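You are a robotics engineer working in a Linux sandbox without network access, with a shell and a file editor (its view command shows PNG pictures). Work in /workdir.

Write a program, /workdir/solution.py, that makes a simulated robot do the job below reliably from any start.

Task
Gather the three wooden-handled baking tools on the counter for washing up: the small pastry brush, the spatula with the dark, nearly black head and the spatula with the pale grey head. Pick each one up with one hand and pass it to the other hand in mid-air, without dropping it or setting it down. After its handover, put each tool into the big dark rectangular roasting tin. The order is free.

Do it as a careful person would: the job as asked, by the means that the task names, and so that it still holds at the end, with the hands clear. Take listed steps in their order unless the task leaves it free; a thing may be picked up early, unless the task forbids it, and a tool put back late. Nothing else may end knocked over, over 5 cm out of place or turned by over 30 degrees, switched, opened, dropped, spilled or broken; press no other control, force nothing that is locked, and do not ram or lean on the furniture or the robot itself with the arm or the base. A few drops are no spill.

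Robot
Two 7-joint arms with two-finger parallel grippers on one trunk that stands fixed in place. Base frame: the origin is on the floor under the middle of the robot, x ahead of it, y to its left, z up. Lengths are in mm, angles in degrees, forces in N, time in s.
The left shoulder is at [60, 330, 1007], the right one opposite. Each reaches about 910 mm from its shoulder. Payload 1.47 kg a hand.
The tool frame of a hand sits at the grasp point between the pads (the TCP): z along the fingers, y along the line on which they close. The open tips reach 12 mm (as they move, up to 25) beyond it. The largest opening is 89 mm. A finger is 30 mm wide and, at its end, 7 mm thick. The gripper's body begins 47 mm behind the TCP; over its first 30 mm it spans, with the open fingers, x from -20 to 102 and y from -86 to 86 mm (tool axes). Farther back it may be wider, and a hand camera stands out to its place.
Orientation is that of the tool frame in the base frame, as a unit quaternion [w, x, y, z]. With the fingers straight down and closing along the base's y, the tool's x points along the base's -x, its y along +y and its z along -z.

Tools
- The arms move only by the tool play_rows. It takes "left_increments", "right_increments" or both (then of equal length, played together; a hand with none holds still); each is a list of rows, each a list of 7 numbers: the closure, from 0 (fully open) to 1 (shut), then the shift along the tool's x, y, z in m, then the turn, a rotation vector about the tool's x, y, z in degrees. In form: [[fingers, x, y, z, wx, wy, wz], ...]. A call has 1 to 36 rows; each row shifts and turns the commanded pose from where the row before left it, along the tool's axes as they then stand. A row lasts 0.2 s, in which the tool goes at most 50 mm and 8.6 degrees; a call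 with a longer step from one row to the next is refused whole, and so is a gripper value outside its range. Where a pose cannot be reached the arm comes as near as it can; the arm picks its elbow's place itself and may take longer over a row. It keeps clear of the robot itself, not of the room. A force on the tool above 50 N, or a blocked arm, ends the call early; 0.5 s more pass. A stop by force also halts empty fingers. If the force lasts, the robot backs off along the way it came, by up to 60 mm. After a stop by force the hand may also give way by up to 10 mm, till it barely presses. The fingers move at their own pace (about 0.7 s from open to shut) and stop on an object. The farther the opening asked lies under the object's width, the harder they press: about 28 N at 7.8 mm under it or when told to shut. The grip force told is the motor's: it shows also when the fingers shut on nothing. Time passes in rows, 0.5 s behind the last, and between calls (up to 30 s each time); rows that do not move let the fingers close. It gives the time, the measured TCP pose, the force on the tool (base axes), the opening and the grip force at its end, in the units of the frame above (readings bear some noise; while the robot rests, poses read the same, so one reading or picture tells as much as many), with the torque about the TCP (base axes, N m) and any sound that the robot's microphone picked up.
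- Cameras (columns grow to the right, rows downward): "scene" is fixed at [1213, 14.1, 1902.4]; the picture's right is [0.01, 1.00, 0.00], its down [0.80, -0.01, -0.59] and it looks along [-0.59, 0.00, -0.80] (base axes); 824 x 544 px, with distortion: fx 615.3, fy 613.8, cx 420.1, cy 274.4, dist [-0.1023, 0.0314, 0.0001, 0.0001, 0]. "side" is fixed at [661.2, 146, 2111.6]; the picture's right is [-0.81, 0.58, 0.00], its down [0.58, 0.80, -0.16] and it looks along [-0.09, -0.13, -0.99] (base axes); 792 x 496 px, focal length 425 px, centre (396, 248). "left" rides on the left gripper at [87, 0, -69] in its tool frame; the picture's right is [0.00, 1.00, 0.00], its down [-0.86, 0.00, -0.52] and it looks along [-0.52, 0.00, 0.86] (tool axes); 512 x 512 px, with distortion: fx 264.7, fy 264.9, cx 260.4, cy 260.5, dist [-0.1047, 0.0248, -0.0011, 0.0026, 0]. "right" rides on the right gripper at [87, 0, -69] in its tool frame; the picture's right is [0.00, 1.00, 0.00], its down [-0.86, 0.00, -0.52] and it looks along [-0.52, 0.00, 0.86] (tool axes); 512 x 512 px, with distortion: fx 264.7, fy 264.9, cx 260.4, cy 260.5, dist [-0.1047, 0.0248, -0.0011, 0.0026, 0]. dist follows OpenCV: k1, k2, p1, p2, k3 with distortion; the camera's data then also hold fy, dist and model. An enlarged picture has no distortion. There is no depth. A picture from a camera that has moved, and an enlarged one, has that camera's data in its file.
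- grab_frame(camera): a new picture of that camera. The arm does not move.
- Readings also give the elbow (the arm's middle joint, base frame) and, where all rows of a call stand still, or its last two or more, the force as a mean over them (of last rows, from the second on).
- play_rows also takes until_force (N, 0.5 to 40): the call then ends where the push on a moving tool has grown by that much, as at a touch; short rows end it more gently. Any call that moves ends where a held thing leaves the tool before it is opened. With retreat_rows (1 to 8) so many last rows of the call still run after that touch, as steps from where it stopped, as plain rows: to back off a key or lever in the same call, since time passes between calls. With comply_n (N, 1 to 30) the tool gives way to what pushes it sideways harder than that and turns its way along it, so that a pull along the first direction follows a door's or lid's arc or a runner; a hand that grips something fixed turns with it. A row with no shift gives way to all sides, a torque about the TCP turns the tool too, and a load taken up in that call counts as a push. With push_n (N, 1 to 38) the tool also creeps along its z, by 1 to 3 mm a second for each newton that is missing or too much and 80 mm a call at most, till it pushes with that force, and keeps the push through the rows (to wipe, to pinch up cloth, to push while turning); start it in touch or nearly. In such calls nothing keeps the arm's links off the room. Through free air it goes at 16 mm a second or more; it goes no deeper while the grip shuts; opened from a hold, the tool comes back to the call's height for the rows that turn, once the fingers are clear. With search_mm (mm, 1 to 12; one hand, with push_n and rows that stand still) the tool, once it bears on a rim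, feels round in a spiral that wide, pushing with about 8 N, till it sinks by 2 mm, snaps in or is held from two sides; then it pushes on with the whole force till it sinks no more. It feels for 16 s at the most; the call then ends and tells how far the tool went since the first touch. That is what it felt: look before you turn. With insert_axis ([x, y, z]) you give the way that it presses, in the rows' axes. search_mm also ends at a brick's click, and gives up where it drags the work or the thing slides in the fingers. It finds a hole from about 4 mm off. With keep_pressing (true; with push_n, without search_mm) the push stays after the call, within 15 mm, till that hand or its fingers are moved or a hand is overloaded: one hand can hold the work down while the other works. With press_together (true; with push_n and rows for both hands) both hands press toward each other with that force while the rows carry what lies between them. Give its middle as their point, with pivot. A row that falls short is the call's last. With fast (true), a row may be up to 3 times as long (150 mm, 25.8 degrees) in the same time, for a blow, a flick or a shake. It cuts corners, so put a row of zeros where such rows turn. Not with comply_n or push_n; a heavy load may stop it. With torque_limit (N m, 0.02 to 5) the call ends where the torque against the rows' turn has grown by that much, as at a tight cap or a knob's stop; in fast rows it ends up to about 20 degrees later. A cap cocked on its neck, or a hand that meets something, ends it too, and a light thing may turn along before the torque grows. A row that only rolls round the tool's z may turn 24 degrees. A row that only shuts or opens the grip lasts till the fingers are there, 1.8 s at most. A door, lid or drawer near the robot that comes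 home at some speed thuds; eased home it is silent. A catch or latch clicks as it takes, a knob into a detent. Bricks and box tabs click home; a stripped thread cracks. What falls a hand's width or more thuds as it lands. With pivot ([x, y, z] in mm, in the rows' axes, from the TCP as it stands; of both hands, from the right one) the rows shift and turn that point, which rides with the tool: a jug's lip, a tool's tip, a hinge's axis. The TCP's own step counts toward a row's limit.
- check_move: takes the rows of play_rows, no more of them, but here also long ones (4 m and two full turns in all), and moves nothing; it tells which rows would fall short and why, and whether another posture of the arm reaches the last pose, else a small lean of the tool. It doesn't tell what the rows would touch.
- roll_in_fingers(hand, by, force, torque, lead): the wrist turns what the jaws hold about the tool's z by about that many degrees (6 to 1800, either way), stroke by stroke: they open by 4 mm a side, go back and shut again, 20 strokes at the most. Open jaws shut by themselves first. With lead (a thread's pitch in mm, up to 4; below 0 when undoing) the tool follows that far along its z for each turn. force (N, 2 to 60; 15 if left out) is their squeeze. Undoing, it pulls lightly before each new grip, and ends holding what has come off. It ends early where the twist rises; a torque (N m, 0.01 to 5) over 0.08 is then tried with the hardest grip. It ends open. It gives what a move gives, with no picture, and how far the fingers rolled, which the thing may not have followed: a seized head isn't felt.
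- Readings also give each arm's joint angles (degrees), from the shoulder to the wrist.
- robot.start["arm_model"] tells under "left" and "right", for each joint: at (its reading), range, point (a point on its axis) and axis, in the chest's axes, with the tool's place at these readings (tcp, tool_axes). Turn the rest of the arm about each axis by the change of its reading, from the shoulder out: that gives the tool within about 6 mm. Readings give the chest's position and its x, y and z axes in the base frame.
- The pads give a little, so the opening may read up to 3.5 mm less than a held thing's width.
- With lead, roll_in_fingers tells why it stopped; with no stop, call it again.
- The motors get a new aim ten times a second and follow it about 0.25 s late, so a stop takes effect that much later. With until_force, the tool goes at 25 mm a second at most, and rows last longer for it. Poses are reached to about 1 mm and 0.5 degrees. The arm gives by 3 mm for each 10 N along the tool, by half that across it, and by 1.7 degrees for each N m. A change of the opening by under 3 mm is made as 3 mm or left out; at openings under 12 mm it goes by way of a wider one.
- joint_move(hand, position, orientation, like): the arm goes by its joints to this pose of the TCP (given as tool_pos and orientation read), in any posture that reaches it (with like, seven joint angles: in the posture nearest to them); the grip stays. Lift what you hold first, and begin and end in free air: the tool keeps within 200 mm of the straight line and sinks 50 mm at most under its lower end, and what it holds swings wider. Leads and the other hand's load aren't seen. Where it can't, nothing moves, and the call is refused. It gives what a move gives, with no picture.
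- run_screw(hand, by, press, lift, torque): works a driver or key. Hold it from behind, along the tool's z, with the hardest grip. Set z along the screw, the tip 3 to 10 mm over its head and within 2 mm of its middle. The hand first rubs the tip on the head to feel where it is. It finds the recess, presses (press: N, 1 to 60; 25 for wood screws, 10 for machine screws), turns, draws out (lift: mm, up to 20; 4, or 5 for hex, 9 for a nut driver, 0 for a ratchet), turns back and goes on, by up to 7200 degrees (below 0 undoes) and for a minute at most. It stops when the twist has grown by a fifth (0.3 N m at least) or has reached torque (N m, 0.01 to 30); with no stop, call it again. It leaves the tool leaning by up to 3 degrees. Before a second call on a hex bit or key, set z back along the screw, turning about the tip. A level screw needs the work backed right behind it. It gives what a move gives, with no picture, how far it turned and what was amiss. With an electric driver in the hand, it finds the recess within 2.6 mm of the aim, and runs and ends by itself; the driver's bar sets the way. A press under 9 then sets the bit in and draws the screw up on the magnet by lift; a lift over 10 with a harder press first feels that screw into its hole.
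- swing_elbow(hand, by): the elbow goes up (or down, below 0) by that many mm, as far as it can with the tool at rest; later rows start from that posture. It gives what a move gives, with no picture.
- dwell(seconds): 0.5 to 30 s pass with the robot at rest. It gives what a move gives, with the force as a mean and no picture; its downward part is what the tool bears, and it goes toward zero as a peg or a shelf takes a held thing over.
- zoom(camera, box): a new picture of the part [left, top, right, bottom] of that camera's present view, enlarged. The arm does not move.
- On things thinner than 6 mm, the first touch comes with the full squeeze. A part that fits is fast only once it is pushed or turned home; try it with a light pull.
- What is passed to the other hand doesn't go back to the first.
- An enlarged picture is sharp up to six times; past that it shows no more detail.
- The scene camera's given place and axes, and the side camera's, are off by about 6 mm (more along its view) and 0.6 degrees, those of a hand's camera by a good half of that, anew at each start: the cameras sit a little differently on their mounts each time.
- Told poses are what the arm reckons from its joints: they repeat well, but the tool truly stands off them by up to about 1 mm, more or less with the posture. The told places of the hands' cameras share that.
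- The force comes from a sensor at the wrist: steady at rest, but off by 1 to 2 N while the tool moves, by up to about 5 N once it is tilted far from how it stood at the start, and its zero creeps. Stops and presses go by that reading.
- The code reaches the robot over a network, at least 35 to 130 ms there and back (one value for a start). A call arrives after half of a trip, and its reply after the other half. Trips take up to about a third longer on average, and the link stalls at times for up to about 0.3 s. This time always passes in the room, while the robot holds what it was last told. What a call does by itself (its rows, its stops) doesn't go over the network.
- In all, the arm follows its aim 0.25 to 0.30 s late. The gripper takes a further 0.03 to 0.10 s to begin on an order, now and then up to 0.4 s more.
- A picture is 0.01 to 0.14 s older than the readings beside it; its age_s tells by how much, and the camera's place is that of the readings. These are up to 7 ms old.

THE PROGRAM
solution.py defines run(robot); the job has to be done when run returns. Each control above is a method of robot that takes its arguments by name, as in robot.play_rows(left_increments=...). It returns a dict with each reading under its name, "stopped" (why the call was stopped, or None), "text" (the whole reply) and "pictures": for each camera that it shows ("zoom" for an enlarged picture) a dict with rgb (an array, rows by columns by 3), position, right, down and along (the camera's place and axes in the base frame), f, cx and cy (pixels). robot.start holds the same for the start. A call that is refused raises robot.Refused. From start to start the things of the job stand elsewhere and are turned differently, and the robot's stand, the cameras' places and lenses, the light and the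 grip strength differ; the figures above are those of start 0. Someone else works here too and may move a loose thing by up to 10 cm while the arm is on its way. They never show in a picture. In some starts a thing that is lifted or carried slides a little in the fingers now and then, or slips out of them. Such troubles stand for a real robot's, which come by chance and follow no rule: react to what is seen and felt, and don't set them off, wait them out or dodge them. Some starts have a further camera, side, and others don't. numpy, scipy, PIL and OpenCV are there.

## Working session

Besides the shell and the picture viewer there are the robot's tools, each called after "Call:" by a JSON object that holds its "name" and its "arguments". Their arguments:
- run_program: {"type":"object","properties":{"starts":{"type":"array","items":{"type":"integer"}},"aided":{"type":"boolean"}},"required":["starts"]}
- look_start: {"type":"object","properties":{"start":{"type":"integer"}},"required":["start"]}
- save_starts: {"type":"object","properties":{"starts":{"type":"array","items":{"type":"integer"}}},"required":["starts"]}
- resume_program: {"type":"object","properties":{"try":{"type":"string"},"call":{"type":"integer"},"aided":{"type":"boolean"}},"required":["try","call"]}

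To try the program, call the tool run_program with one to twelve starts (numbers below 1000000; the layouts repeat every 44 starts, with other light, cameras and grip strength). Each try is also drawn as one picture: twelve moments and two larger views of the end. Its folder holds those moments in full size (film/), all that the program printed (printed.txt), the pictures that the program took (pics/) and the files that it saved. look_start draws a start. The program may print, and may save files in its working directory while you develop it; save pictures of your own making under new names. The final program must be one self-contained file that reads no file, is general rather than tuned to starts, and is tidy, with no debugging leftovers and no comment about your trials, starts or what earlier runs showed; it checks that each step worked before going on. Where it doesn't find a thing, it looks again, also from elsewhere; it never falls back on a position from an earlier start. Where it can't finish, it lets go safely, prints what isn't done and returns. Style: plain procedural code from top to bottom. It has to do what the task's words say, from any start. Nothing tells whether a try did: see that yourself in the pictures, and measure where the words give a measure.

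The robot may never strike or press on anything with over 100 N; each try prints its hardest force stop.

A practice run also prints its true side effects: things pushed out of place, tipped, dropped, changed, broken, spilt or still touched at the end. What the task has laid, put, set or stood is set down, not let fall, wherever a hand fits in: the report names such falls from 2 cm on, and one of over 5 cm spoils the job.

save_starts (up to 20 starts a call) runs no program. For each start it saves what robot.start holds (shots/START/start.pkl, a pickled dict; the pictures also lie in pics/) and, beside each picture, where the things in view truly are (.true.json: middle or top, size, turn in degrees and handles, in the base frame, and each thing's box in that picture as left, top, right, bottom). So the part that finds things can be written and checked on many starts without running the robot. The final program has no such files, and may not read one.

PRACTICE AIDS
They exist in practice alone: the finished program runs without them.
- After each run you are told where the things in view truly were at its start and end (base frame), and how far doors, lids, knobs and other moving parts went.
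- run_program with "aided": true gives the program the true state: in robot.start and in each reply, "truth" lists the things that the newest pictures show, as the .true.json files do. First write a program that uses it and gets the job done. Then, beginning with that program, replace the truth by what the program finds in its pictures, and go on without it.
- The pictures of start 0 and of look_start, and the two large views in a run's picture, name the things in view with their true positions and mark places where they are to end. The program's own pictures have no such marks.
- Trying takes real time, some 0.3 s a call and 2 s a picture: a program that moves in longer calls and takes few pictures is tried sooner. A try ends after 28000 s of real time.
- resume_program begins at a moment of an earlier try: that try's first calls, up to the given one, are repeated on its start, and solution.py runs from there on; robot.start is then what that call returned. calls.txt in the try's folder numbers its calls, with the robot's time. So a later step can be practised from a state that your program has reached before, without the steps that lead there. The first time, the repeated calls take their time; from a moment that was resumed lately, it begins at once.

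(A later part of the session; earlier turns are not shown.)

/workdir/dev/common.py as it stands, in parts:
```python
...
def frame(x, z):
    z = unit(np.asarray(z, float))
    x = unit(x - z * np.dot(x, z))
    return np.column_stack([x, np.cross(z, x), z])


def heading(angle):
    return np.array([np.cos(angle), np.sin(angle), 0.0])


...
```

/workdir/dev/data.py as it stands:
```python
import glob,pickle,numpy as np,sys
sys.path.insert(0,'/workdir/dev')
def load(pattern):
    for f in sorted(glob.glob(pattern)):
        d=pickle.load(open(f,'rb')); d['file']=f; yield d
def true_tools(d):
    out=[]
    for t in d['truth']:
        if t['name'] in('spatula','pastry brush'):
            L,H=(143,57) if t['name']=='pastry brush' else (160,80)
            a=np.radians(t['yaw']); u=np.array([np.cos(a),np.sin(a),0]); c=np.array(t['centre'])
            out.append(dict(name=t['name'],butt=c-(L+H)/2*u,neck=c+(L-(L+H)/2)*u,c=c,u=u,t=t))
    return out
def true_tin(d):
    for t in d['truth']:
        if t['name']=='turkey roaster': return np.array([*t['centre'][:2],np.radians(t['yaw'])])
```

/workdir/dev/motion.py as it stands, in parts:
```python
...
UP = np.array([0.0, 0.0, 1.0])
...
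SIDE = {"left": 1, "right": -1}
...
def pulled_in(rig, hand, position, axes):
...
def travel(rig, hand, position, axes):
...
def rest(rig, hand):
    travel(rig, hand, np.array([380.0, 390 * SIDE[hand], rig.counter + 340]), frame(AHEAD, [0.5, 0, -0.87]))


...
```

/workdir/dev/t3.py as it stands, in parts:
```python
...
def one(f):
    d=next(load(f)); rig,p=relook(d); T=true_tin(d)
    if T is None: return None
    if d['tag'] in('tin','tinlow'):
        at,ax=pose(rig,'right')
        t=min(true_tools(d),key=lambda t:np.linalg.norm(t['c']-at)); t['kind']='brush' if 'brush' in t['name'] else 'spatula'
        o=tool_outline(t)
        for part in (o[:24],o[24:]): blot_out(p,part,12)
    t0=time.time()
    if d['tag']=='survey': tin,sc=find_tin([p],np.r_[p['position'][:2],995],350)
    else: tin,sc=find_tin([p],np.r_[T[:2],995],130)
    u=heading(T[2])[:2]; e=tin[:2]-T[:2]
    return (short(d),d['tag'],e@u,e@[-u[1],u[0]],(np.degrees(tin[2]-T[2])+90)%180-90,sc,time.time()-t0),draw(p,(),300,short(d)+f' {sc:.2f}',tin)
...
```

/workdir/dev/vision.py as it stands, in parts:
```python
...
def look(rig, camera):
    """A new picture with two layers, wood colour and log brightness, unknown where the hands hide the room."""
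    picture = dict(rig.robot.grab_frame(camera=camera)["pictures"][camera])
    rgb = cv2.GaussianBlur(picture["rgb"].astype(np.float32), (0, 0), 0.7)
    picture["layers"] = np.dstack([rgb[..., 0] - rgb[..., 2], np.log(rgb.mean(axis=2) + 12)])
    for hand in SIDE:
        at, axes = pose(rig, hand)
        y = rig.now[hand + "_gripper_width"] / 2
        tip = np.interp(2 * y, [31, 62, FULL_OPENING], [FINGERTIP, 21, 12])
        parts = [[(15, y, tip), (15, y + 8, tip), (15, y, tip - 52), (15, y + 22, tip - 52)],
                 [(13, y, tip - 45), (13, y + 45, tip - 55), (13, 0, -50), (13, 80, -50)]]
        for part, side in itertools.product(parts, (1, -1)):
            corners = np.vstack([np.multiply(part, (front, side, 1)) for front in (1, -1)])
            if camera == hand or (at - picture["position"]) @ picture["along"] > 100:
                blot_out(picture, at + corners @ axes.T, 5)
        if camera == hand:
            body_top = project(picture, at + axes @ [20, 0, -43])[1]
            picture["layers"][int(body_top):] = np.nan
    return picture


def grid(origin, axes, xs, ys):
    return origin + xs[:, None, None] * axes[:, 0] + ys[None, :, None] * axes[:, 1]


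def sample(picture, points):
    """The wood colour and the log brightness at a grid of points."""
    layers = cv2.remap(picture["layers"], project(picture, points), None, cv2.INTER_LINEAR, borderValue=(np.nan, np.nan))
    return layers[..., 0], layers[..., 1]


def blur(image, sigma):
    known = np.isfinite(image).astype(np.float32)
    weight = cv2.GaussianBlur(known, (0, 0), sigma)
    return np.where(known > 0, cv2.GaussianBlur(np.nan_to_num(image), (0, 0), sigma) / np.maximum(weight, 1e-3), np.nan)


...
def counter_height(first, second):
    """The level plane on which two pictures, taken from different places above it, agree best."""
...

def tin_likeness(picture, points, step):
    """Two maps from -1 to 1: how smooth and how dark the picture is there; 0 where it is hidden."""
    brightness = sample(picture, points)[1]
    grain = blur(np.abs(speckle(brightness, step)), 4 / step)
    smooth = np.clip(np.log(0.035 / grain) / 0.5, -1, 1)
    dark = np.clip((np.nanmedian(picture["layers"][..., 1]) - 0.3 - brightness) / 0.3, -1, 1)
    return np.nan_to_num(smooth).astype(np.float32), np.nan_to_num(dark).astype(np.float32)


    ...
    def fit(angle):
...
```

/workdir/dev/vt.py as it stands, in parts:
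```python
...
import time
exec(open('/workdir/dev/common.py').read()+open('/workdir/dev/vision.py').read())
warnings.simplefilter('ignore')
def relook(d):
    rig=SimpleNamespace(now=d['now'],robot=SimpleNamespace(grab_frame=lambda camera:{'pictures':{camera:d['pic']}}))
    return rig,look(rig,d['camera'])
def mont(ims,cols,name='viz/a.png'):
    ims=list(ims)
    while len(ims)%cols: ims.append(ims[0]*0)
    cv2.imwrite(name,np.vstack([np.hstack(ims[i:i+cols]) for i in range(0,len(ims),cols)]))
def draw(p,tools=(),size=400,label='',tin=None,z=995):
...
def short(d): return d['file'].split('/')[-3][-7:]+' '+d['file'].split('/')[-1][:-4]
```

View /workdir/viz/a.png

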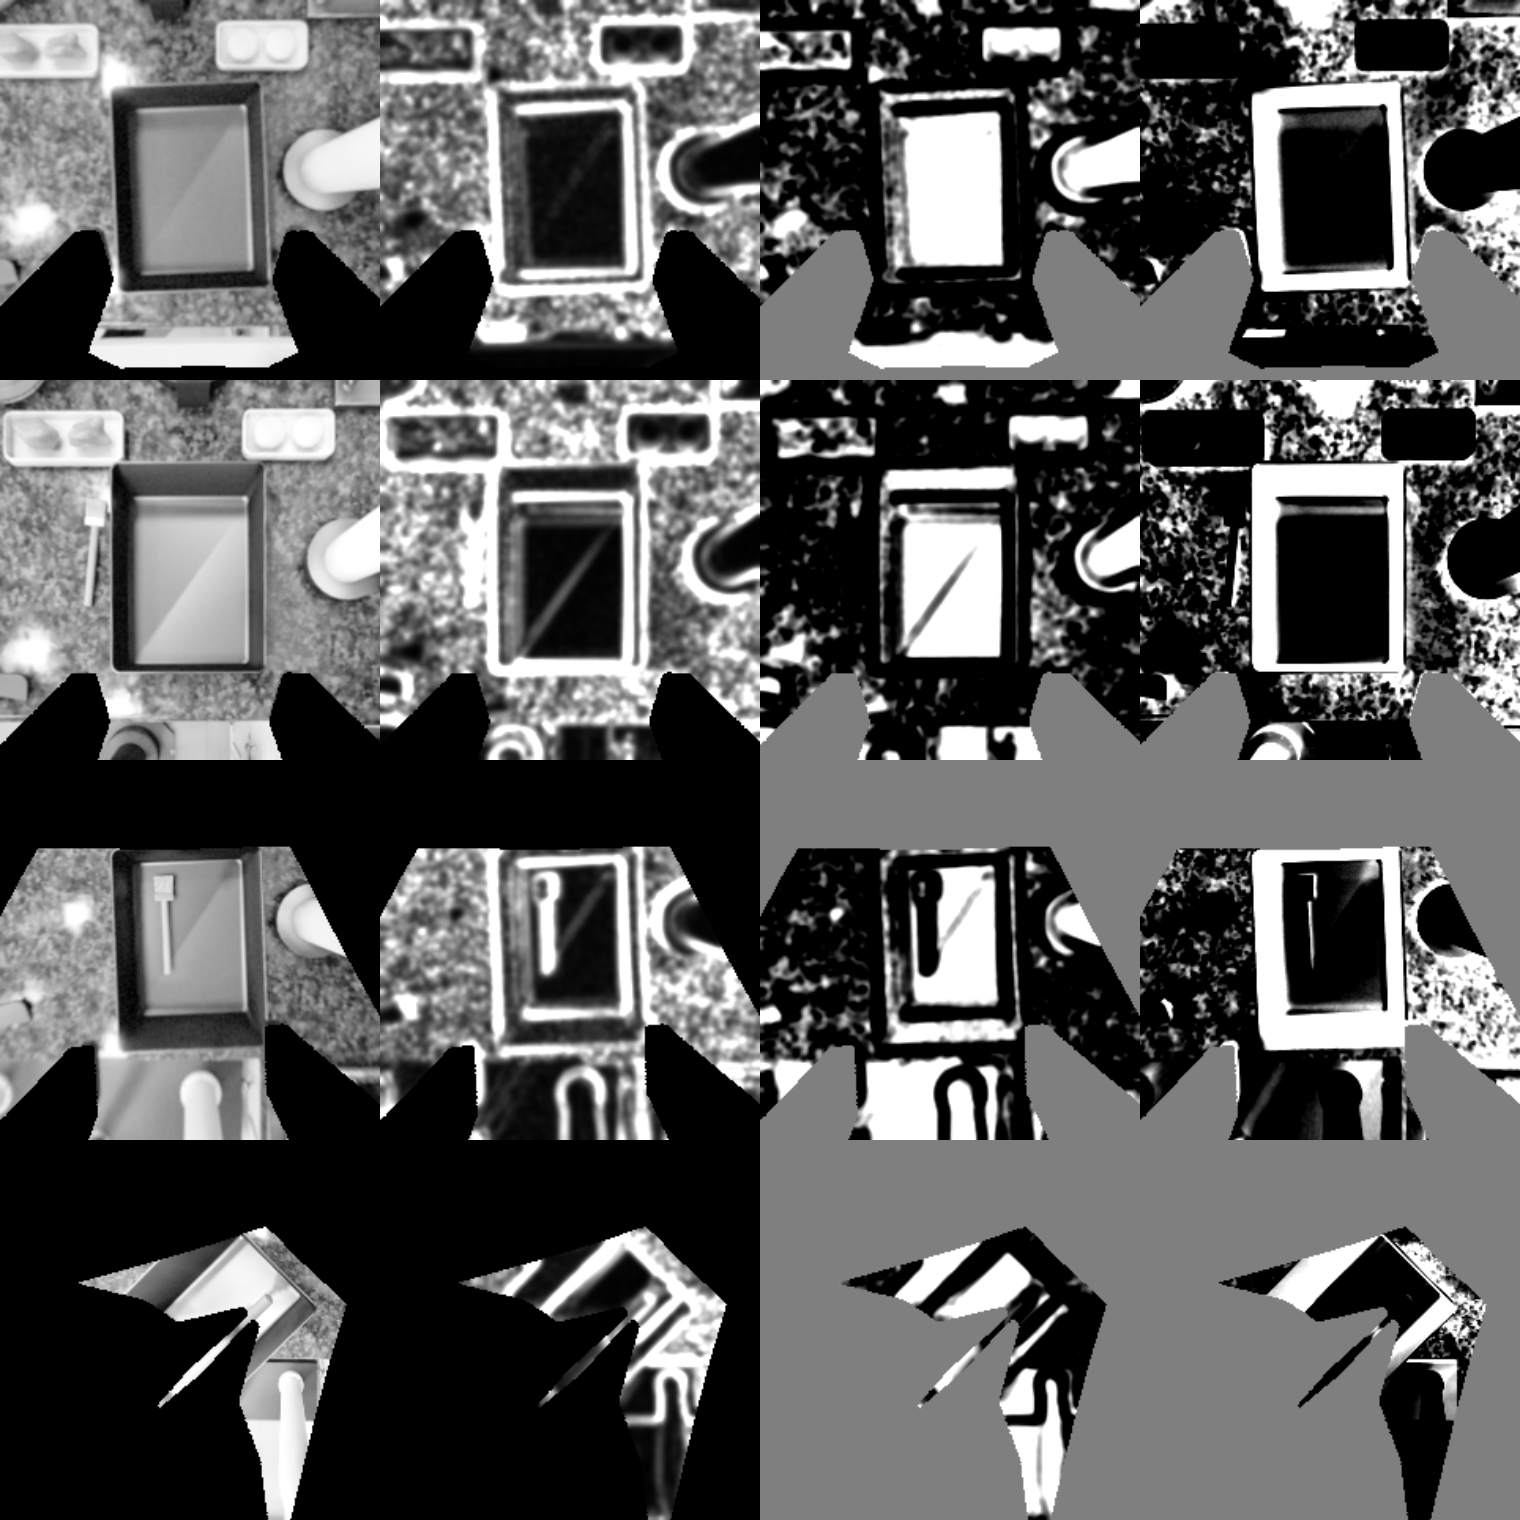

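```bash
cd /workdir && python3 - <<'EOF'
s=open('dev/vision.py').read()
s=s[:s.index('def tin_likeness')]
s+='''def rim_fit(pictures, centre, angle, reach, step):
    """Score, place and angle of the best rectangle near this centre that is dark just inside its sides and brighter outside."""
    half = np.round(TIN_HALF / step).astype(int)
    free, band = int(reach / step), round(5 / step)
    xs, ys = (np.arange(-size, size + 1) * step for size in half + free + band)
    points = grid(centre, frame(heading(angle), UP), xs, ys)
    score = np.zeros((2 * free + 1, 2 * free + 1))
    for picture in pictures:
        brightness = blur(sample(picture, points)[1], 2 / step) - picture["usual"]
        for axis, side in itertools.product((0, 1), (1, -1)):
            inner, outer = np.roll(brightness, side * band, axis), np.roll(brightness, -side * band, axis)
            edge = np.nan_to_num(np.tanh((outer - inner) / 0.5) + 0.4 * np.tanh((-0.3 - inner) / 0.3))
            length = 2 * half[1 - axis] + 1
            row, column = half + band + side * half * np.eye(2, dtype=int)[axis]
            means = cv2.blur(edge, (1, length) if axis else (length, 1))
            score += means[row:row + 2 * free + 1, column:column + 2 * free + 1] / 4 / len(pictures)
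    row, column = np.unravel_index(np.argmax(score), score.shape)
    return score[row, column], *points[row + half[0] + band, column + half[1] + band, :2], angle


def find_tin(pictures, centre, reach, angles):
    """The tin as [x, y, angle], its rim level with this centre and within reach of it, and the score of the fit."""
    _, x, y, angle = max(rim_fit(pictures, centre, angle, reach, 2.5) for angle in angles)
    score, *tin = max(rim_fit(pictures, np.array([x, y, centre[2]]), angle + turn, 10, 1) for turn in np.radians(np.arange(-2, 2.1, 0.5)))
    return np.array(tin), score


'''
s=s.replace('''            picture["layers"][int(body_top):] = np.nan
''','''            picture["layers"][int(body_top):] = np.nan
    picture["usual"] = np.nanmedian(picture["layers"][..., 1])
''')
open('dev/vision.py','w').write(s)
s=open('dev/t3.py').read()
s=s.replace("995],350)","995],350,np.radians(np.arange(0,180,3)))").replace("995],130)","995],130,T[2]+np.radians(np.arange(-46,46,3)))")
open('dev/t3.py','w').write(s)
EOF
time python3 dev/t3.py survey,tin,tinlow,laid '005*'
```

```text
survey 41 along,across,ang,score,time
 [[-14.76 -15.42  -2.     0.57   0.94]
 [ -8.87 -10.    -2.     0.74   0.94]
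 [  0.06  -3.7    0.     0.85   0.98]
 [ 15.77   6.1    0.5    1.02   1.02]
 [ 15.95   6.77   0.5    1.07   1.12]]
tin 33 along,across,ang,score,time
 [[-17.96 -10.49  -4.     0.36   0.17]
 [-14.06  -9.21  -0.5    0.41   0.17]
 [ -7.41  -1.27   0.     0.58   0.18]
 [ 14.75   9.04   0.7    0.82   0.19]
 [ 73.36 110.15   1.     0.86   0.2 ]]
tinlow 33 along,across,ang,score,time
 [[-129.09  -46.48   -2.5     0.17    0.16]
 [-109.57  -28.75   -2.2     0.17    0.16]
 [   3.78   -0.33    0.5     0.25    0.18]
 [  76.87   18.59    8.9     0.5     0.19]
 [ 104.98   39.19   12.5     0.67    0.2 ]]
laid 33 along,across,ang,score,time
 [[-12.84 -11.27  -0.5    0.4    0.15]
 [-11.16  -8.64  -0.5    0.61   0.15]
 [ -4.96  -0.16   0.     0.69   0.17]
 [ 47.67   8.72   0.5    0.91   0.19]
 [ 49.04   9.56   1.     0.92   0.2 ]]
start22 024_right_tin [ 73.36 110.15  -4.     0.38]
_start3 009_right_tinlow [-101.57  -18.16   12.5     0.21]
start30 017_right_tinlow [-129.09   -5.77   -2.      0.2 ]
start30 009_right_tinlow [-121.57   -0.24    2.      0.23]
start22 009_right_tinlow [104.98  -4.83  -2.5    0.26]
start20 017_right_tinlow [92.18 10.72  4.    0.25]
_start9 009_right_tinlow [-95.16  -8.34  -0.5    0.22]
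_start2 032_right_tinlow [66.66 -0.23  7.5   0.17]
start28 030_right_tinlow [-69.91 -46.48   1.5    0.23]
start20 025_right_tinlow [35.23 23.15 11.    0.17]
start25 019_right_tinlow [-71.47   0.76  -0.5    0.24]
_start5 027_right_tinlow [51.83 15.56  5.5   0.22]
start21 027_right_tinlow [63.84  5.73  2.    0.23]
start14 040_right_tinlow [ 38.56 -44.63   1.     0.17]
_start5 035_right_tinlow [45.19 39.19 -0.5   0.2 ]
start14 022_right_tinlow [-47.31  -6.15   2.     0.23]
start22 010_right_laid [49.04  1.64 -0.5   0.67]
start22 018_right_laid [48.04  1.64 -0.5   0.65]
real	0m31.631s
user	0m51.655s
sys	0m9.005s
```

View /workdir/viz/a.png

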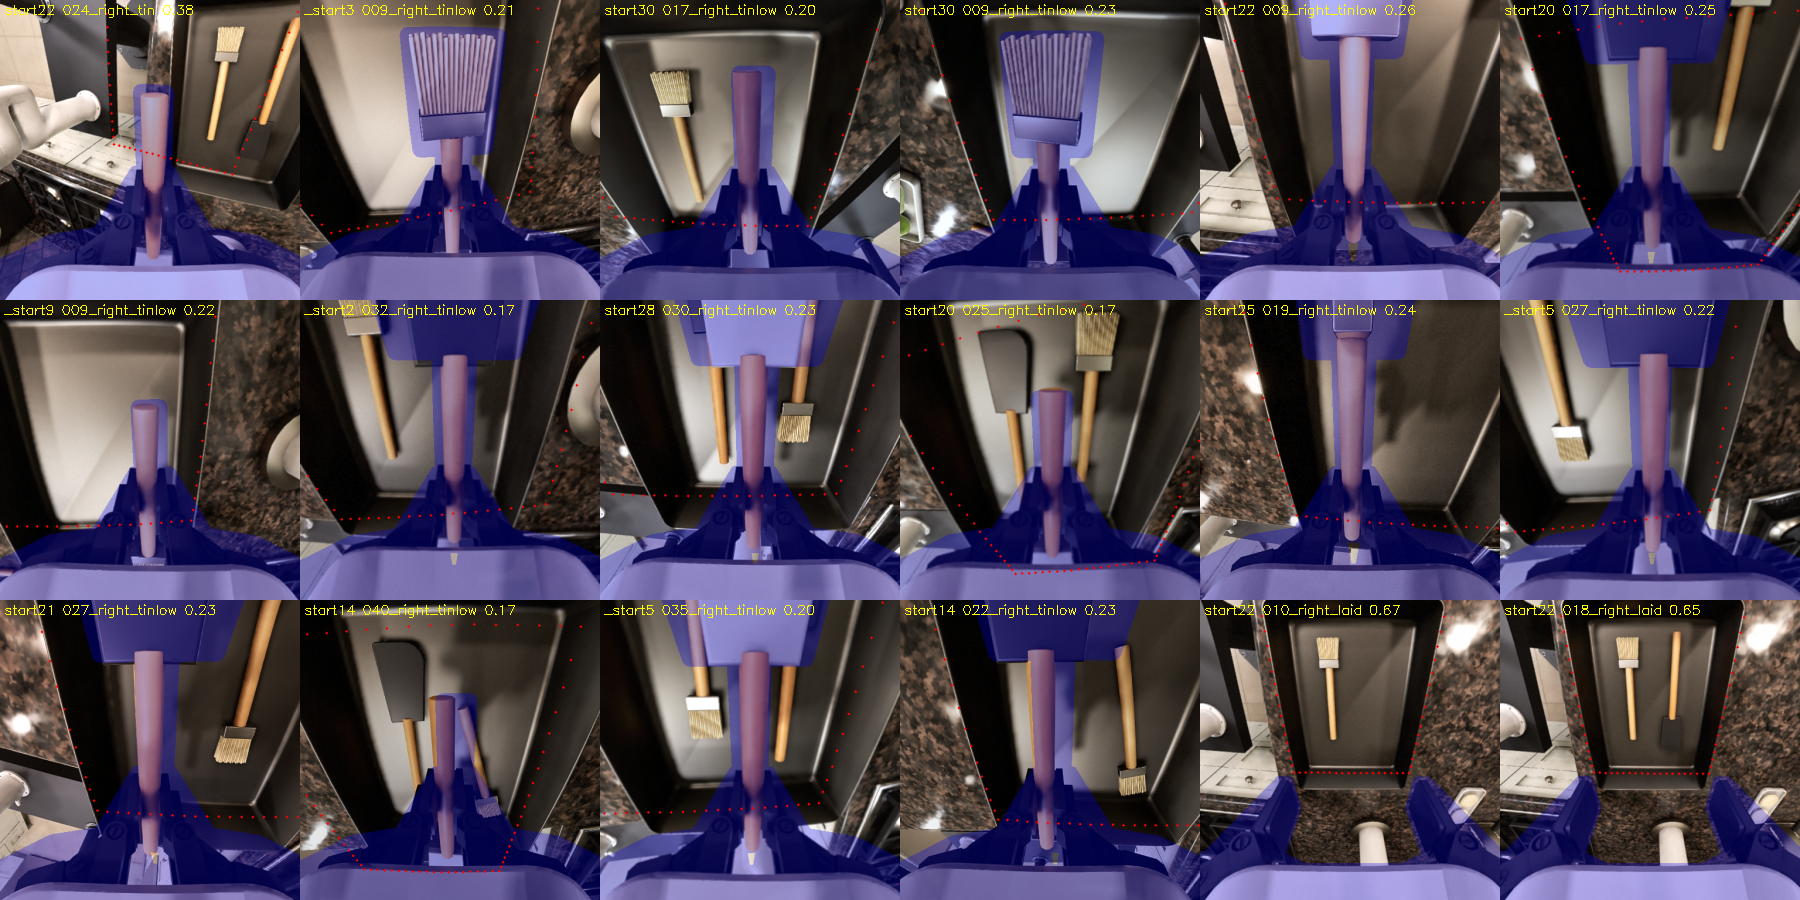

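```bash
cd /workdir && cat > dev/t5.py <<'EOF'
from vt import *
ims=[]
for d in load('runs/005_*/data/001*'):
    rig,p=relook(d); T=true_tin(d)
    tin,sc=find_tin([p],np.r_[T[:2],995],40,T[2]+np.radians(np.arange(-4,5,2)))
    d2=next(load(d['file'].replace('001_right','002_left'))); p2=relook(d2)[1]
    dl=[relook(x)[1] for x in load(d['file'].replace('001_right_survey','003_left_high'))]
    t0=time.time(); h=counter_height(p,p2)
    print(short(d),T[:2],round(np.degrees(T[2])),'err',(tin-T)[:2].round(),round(np.degrees(tin[2]-T[2]),1),round(sc,2),'h',np.round(h,2),round(time.time()-t0,1))
    ims.append(draw(p,(),450,short(d),tin))
mont(ims,4)
EOF
python3 dev/t5.py
```

```text
start14 001_right_survey [ 605. -300.] -175 err [ 0. -1.] -0.5 1.01 h [9.2595e+02 3.6000e-01] 0.2
_start2 001_right_survey [ 600. -297.] 2 err [16. -8.] 0.0 0.84 h [9.1275e+02 4.1000e-01] 0.2
start20 001_right_survey [ 524. -304.] 177 err [4. 2.] 0.5 1.07 h [9.163e+02 2.500e-01] 0.2
start21 001_right_survey [ 527. -189.] 13 err [  1. -15.] -2.0 0.81 h [9.239e+02 3.400e-01] 0.2
start22 001_right_survey [ 578. -204.] 95 err [-0. -9.] 0.0 0.93 h [9.1295e+02 4.0000e-01] 0.2
start25 001_right_survey [ 600. -354.] 180 err [-1.  4.] 0.0 0.93 h [9.203e+02 3.200e-01] 0.2
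start28 001_right_survey [ 567. -328.] -177 err [1. 0.] 0.5 0.97 h [9.07e+02 3.60e-01] 0.2
_start3 001_right_survey [ 700. -302.] -180 err [ 4. -6.] 0.0 0.78 h [9.198e+02 4.100e-01] 0.2
start30 001_right_survey [ 656. -301.] 114 err [-1.  5.] 0.0 1.03 h [9.184e+02 3.000e-01] 0.2
_start4 001_right_survey [ 530. -148.] 135 err [  6. -15.] 0.0 0.58 h [9.1215e+02 2.6000e-01] 0.2
_start5 001_right_survey [ 547. -383.] -10 err [2. 1.] 0.0 0.99 h [9.179e+02 2.300e-01] 0.2
_start9 001_right_survey [ 750. -260.] 180 err [-8. -4.] 0.0 0.73 h [9.2115e+02 5.0000e-01] 0.2
```

View /workdir/viz/a.png

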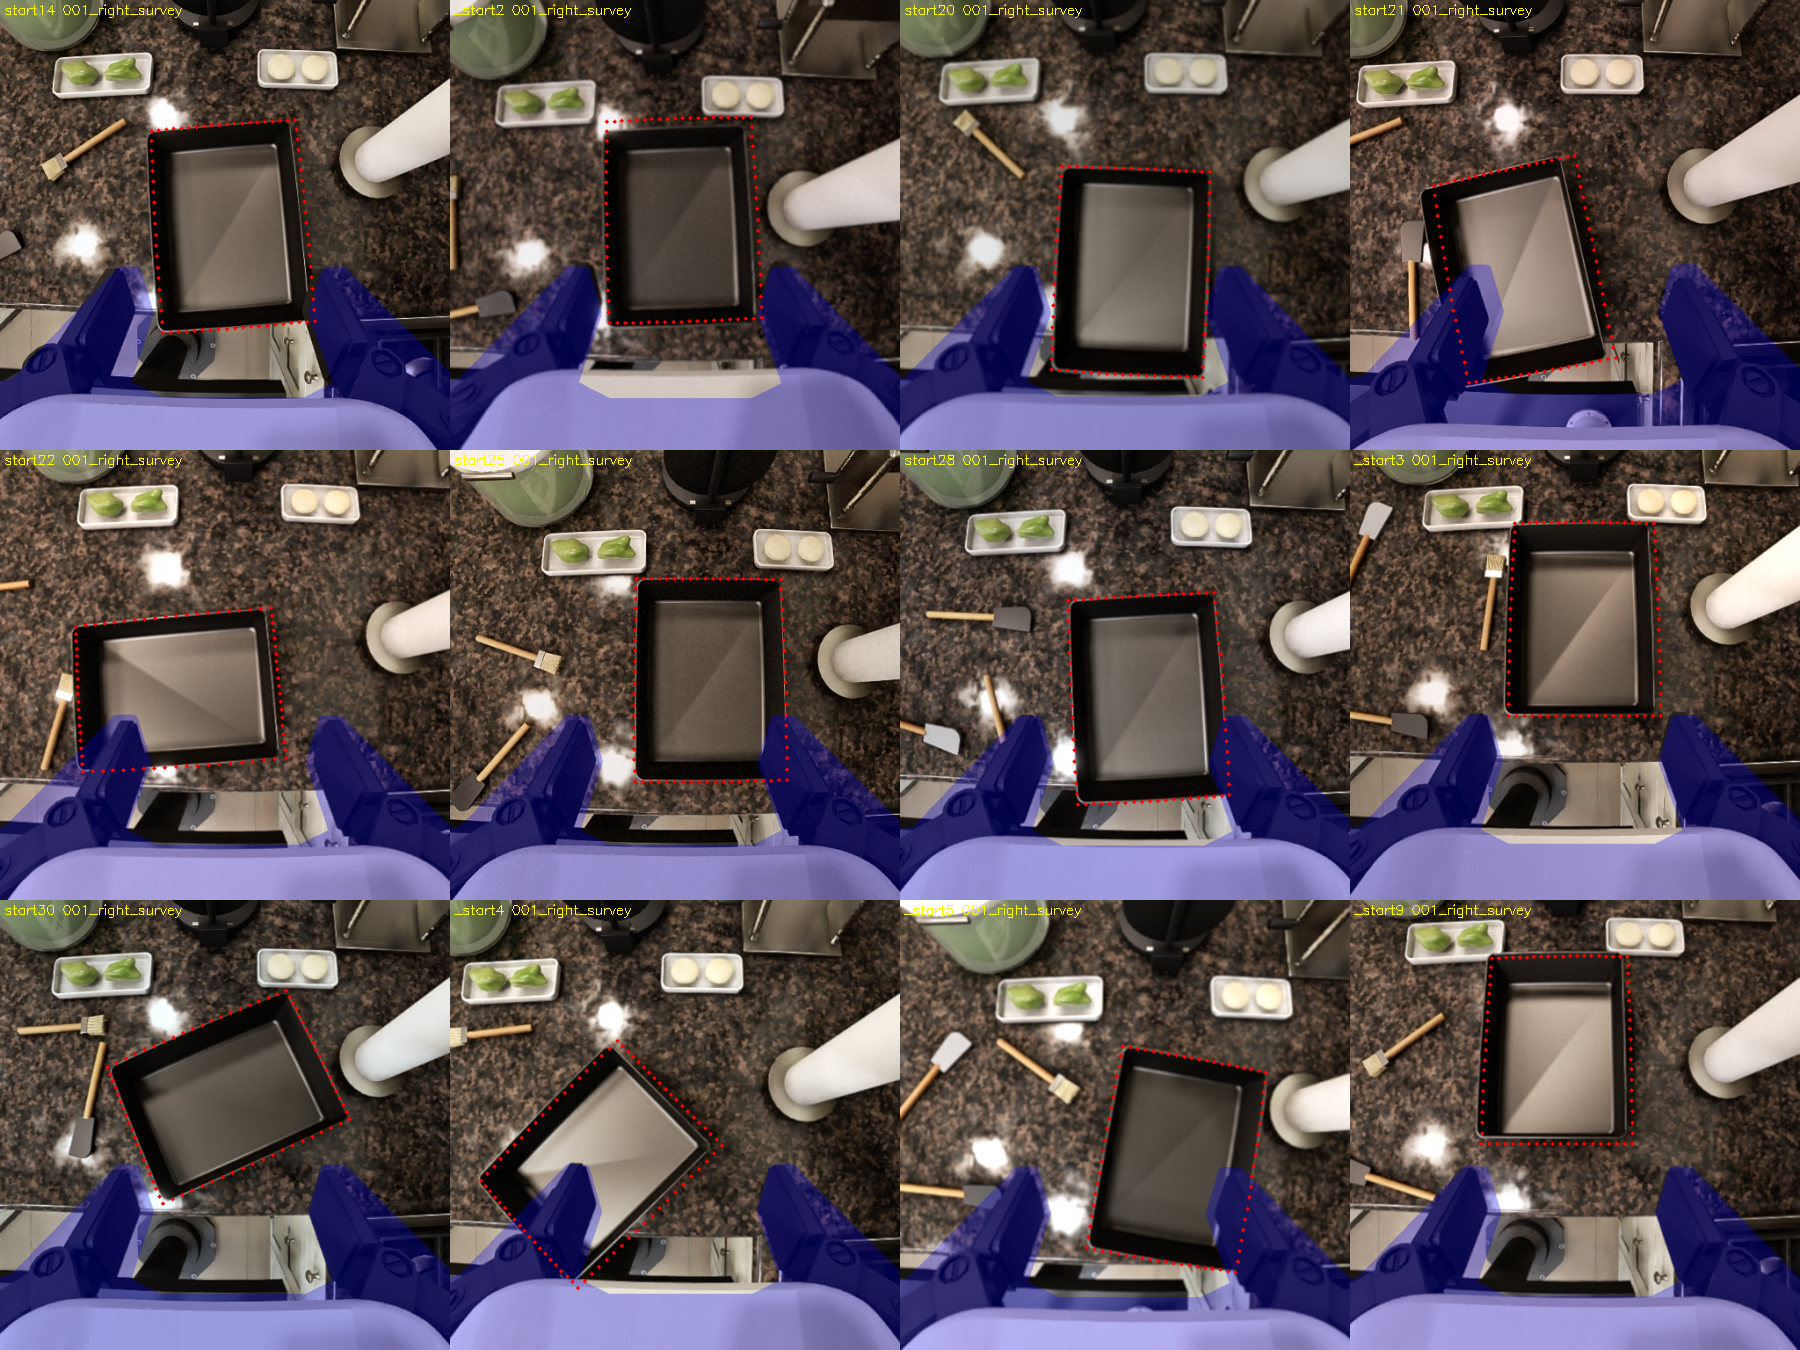

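```bash
cd /workdir && cat dev/motion.py > solution.py && cat >> solution.py <<'EOF'
import pickle, os
def log(*a): pass
def grab(rig, camera, tag):
    g = rig.robot.grab_frame(camera=camera)
    rig.n += 1
    os.makedirs('data', exist_ok=True)
    pickle.dump(dict(pic=g['pictures'][camera], truth=g['truth'], camera=camera, tag=tag, now={k: v for k, v in rig.now.items() if k not in ('pictures', 'truth', 'arm_model')}), open(f'data/{rig.n:03d}_{camera}_{tag}.pkl', 'wb'))
def run(robot):
    rig = SimpleNamespace(robot=robot, now=robot.start, closure={'left': 0.0, 'right': 0.0}, counter=915.0, n=0)
    for hand in ('right','left'):
        side=SIDE[hand]
        for x,y,yaw,pitch in ((480,260,0,0),(520,300,50,33),(560,170,-45,33)):
            out=heading(np.radians(yaw*side)); p=np.radians(pitch)
            axes=frame(out,out*np.sin(p)-UP*np.cos(p))
            try:
                travel(rig,hand,pulled_in(rig,hand,np.array([x,y*side,1265.0]),axes),axes)
            except Setback as e: print(e)
            grab(rig,hand,'survey')
        rest(rig,hand)
    grab(rig,'scene','rest')
    if 'side' in robot.start['pictures']: grab(rig,'side','rest')
EOF
```

```text
(no output)
```

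Call:
{"name": "run_program", "arguments": {"starts": [2,21,4,9,1,6,7,8,10,11,12,13], "aided": true}}

```text
start 2: the program ran to its end; ended at 21 s after 16 calls; force stops 0; side effects: none; picture: runs/009_start2/film.png
truly, at the start (base frame, mm): pastry brush middle [611.0, 192.0, 923.0], turned 5.0 degrees; turkey roaster middle [600.0, -297.0, 955.0], turned 2.0 degrees; spatula middle [422.0, 156.0, 922.0], turned -76.0 degrees; spatula middle [443.0, 367.0, 922.0], turned 7.0 degrees
truly, at the end (base frame, mm): pastry brush middle [611.0, 192.0, 923.0], turned 5.0 degrees; turkey roaster middle [600.0, -297.0, 955.0], turned 2.0 degrees; spatula middle [422.0, 156.0, 922.0], turned -76.0 degrees; spatula middle [443.0, 367.0, 922.0], turned 7.0 degrees; paper towel roll middle [635.0, -548.0, 1077.0], turned 180.0 degrees; sugar jar middle [479.0, 680.0, 962.0], turned 180.0 degrees; paper towel stand middle [635.0, -548.0, 1072.0], turned 180.0 degrees
truly, parts that move: tortilla press lid turns from 0 (shut) to 100 (open) degrees: 100 at the start, 100 to 100 on the way, 100 at the end

start 21: the program ran to its end; ended at 21 s after 16 calls; force stops 0; side effects: none; picture: runs/009_start21/film.png
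truly, at the start (base frame, mm): pastry brush middle [803.0, 169.0, 923.0], turned 109.0 degrees; turkey roaster middle [527.0, -189.0, 955.0], turned 13.0 degrees; spatula middle [500.0, 29.0, 922.0], turned 1.0 degrees; spatula middle [504.0, 463.0, 922.0], turned 14.0 degrees
truly, at the end (base frame, mm): pastry brush middle [803.0, 169.0, 923.0], turned 109.0 degrees; turkey roaster middle [527.0, -189.0, 955.0], turned 13.0 degrees; spatula middle [500.0, 29.0, 922.0], turned 1.0 degrees; spatula middle [504.0, 463.0, 922.0], turned 14.0 degrees; paper towel roll middle [685.0, -548.0, 1077.0], turned 180.0 degrees; sugar jar middle [529.0, 680.0, 962.0], turned 180.0 degrees

start 4: the program ran to its end; ended at 22 s after 16 calls; force stops 0; side effects: none; picture: runs/009_start4/film.png
truly, at the start (base frame, mm): pastry brush middle [800.0, 116.0, 923.0], turned 94.0 degrees; turkey roaster middle [530.0, -148.0, 955.0], turned 135.0 degrees; spatula middle [509.0, 367.0, 922.0], turned 146.0 degrees; spatula middle [734.0, 439.0, 922.0], turned 104.0 degrees
truly, at the end (base frame, mm): pastry brush middle [800.0, 116.0, 923.0], turned 94.0 degrees; turkey roaster middle [530.0, -148.0, 955.0], turned 135.0 degrees; spatula middle [509.0, 367.0, 922.0], turned 146.0 degrees; spatula middle [734.0, 439.0, 922.0], turned 104.0 degrees; paper towel roll middle [685.0, -548.0, 1077.0], turned 180.0 degrees; sugar jar middle [529.0, 680.0, 962.0], turned 180.0 degrees

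start 9: the program ran to its end; ended at 22 s after 16 calls; force stops 0; side effects: none; picture: runs/009_start9/film.png
truly, at the start (base frame, mm): pastry brush middle [783.0, 64.0, 923.0], turned 125.0 degrees; turkey roaster middle [750.0, -260.0, 955.0], turned 180.0 degrees; spatula middle [491.0, 94.0, 922.0], turned 76.0 degrees; spatula middle [800.0, 435.0, 922.0], turned 172.0 degrees
truly, at the end (base frame, mm): pastry brush middle [783.0, 64.0, 923.0], turned 125.0 degrees; turkey roaster middle [750.0, -260.0, 955.0], turned 180.0 degrees; spatula middle [491.0, 94.0, 922.0], turned 76.0 degrees; spatula middle [800.0, 435.0, 922.0], turned 172.0 degrees; sugar jar middle [579.0, 630.0, 962.0], turned 180.0 degrees; paper towel roll middle [735.0, -598.0, 1077.0], turned 180.0 degrees

start 1: the program ran to its end; ended at 22 s after 16 calls; force stops 0; side effects: none; picture: runs/009_start1/film.png
truly, at the start (base frame, mm): pastry brush middle [645.0, -20.0, 923.0], turned -90.0 degrees; turkey roaster middle [675.0, -264.0, 955.0], turned 178.0 degrees; spatula middle [655.0, 187.0, 922.0], turned 19.0 degrees; spatula middle [518.0, 444.0, 922.0], turned 173.0 degrees
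truly, at the end (base frame, mm): pastry brush middle [645.0, -20.0, 923.0], turned -90.0 degrees; turkey roaster middle [675.0, -264.0, 955.0], turned 178.0 degrees; spatula middle [655.0, 187.0, 922.0], turned 19.0 degrees; spatula middle [518.0, 444.0, 922.0], turned 173.0 degrees; sugar jar middle [578.0, 630.0, 962.0], turned 180.0 degrees; paper towel roll middle [735.0, -598.0, 1077.0], turned -180.0 degrees

start 6: the program ran to its end; ended at 22 s after 16 calls; force stops 0; side effects: none; picture: runs/009_start6/film.png
truly, at the start (base frame, mm): pastry brush middle [754.0, -170.0, 923.0], turned -13.0 degrees; turkey roaster middle [700.0, -389.0, 955.0], turned 180.0 degrees; spatula middle [537.0, 30.0, 922.0], turned -69.0 degrees; spatula middle [763.0, 138.0, 922.0], turned -17.0 degrees
truly, at the end (base frame, mm): pastry brush middle [754.0, -170.0, 923.0], turned -13.0 degrees; turkey roaster middle [700.0, -389.0, 955.0], turned 180.0 degrees; spatula middle [537.0, 30.0, 922.0], turned -69.0 degrees; spatula middle [763.0, 138.0, 922.0], turned -17.0 degrees; sugar jar middle [579.0, 580.0, 962.0], turned 180.0 degrees

start 7: the program ran to its end; ended at 21 s after 16 calls; force stops 0; side effects: none; picture: runs/009_start7/film.png
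truly, at the start (base frame, mm): pastry brush middle [711.0, -39.0, 923.0], turned 116.0 degrees; turkey roaster middle [564.0, -375.0, 955.0], turned 178.0 degrees; spatula middle [451.0, 71.0, 922.0], turned 71.0 degrees; spatula middle [525.0, 373.0, 922.0], turned 111.0 degrees
truly, at the end (base frame, mm): pastry brush middle [711.0, -39.0, 923.0], turned 116.0 degrees; turkey roaster middle [564.0, -375.0, 955.0], turned 178.0 degrees; spatula middle [451.0, 71.0, 922.0], turned 71.0 degrees; spatula middle [525.0, 373.0, 922.0], turned 111.0 degrees; sugar jar middle [479.0, 580.0, 962.0], turned 180.0 degrees; paper towel roll middle [635.0, -648.0, 1077.0], turned 180.0 degrees
truly, parts that move: tortilla press lid turns from 0 (shut) to 100 (open) degrees: 100 at the start, 100 to 100 on the way, 100 at the end

start 8: the program ran to its end; ended at 22 s after 16 calls; force stops 0; side effects: none; picture: runs/009_start8/film.png
truly, at the start (base frame, mm): pastry brush middle [562.0, -81.0, 923.0], turned 179.0 degrees; turkey roaster middle [510.0, -306.0, 955.0], turned -177.0 degrees; spatula middle [666.0, 131.0, 922.0], turned -62.0 degrees; spatula middle [746.0, 380.0, 922.0], turned 174.0 degrees
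truly, at the end (base frame, mm): pastry brush middle [562.0, -81.0, 923.0], turned 179.0 degrees; turkey roaster middle [510.0, -306.0, 955.0], turned -177.0 degrees; spatula middle [666.0, 131.0, 922.0], turned -62.0 degrees; spatula middle [746.0, 380.0, 922.0], turned 174.0 degrees; paper towel roll middle [685.0, -548.0, 1077.0], turned -180.0 degrees; sugar jar middle [528.0, 680.0, 962.0], turned 180.0 degrees
truly, parts that move: tortilla press lid turns from 0 (shut) to 100 (open) degrees: 100 at the start, 100 to 100 on the way, 100 at the end

start 10: the program ran to its end; ended at 22 s after 16 calls; force stops 0; side effects: none; picture: runs/009_start10/film.png
truly, at the start (base frame, mm): pastry brush middle [795.0, 153.0, 923.0], turned 160.0 degrees; turkey roaster middle [619.0, -237.0, 955.0], turned -98.0 degrees; spatula middle [652.0, 160.0, 922.0], turned -90.0 degrees; spatula middle [516.0, 201.0, 922.0], turned 126.0 degrees
truly, at the end (base frame, mm): pastry brush middle [795.0, 153.0, 923.0], turned 160.0 degrees; turkey roaster middle [619.0, -237.0, 955.0], turned -98.0 degrees; spatula middle [652.0, 160.0, 922.0], turned -90.0 degrees; spatula middle [516.0, 201.0, 922.0], turned 126.0 degrees; paper towel roll middle [685.0, -548.0, 1077.0], turned 180.0 degrees; sugar jar middle [529.0, 680.0, 962.0], turned 180.0 degrees

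start 11: the program ran to its end; ended at 21 s after 16 calls; force stops 0; side effects: none; picture: runs/009_start11/film.png
truly, at the start (base frame, mm): pastry brush middle [743.0, -43.0, 923.0], turned 168.0 degrees; turkey roaster middle [584.0, -364.0, 955.0], turned 173.0 degrees; spatula middle [455.0, 95.0, 922.0], turned 84.0 degrees; spatula middle [695.0, 102.0, 922.0], turned -3.0 degrees
truly, at the end (base frame, mm): pastry brush middle [743.0, -43.0, 923.0], turned 168.0 degrees; turkey roaster middle [584.0, -364.0, 955.0], turned 173.0 degrees; spatula middle [455.0, 95.0, 922.0], turned 84.0 degrees; spatula middle [695.0, 102.0, 922.0], turned -3.0 degrees; paper towel roll middle [685.0, -598.0, 1077.0], turned 180.0 degrees; sugar jar middle [529.0, 630.0, 962.0], turned 180.0 degrees

start 12: the program ran to its end; ended at 22 s after 16 calls; force stops 0; side effects: none; picture: runs/009_start12/film.png
truly, at the start (base frame, mm): pastry brush middle [479.0, -96.0, 923.0], turned 122.0 degrees; turkey roaster middle [583.0, -378.0, 955.0], turned 7.0 degrees; spatula middle [604.0, 73.0, 922.0], turned -163.0 degrees; spatula middle [439.0, 274.0, 922.0], turned 95.0 degrees
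truly, at the end (base frame, mm): pastry brush middle [479.0, -96.0, 923.0], turned 122.0 degrees; turkey roaster middle [583.0, -378.0, 955.0], turned 7.0 degrees; spatula middle [604.0, 73.0, 922.0], turned -163.0 degrees; spatula middle [439.0, 274.0, 922.0], turned 95.0 degrees; sugar jar middle [479.0, 580.0, 962.0], turned 180.0 degrees; paper towel roll middle [635.0, -648.0, 1077.0], turned 180.0 degrees

start 13: the program ran to its end; ended at 20 s after 16 calls; force stops 0; side effects: none; picture: runs/009_start13/film.png
truly, at the start (base frame, mm): pastry brush middle [720.0, 155.0, 923.0], turned 69.0 degrees; turkey roaster middle [550.0, -320.0, 955.0], turned -5.0 degrees; spatula middle [459.0, 47.0, 922.0], turned 131.0 degrees; spatula middle [609.0, 135.0, 922.0], turned -96.0 degrees
truly, at the end (base frame, mm): pastry brush middle [720.0, 155.0, 923.0], turned 69.0 degrees; turkey roaster middle [550.0, -320.0, 955.0], turned -5.0 degrees; spatula middle [459.0, 47.0, 922.0], turned 131.0 degrees; spatula middle [609.0, 135.0, 922.0], turned -96.0 degrees; paper towel roll middle [635.0, -598.0, 1077.0], turned 180.0 degrees; sugar jar middle [479.0, 630.0, 962.0], turned 180.0 degrees
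truly, parts that move: tortilla press lid turns from 0 (shut) to 100 (open) degrees: 100 at the start, 100 to 100 on the way, 100 at the end
```

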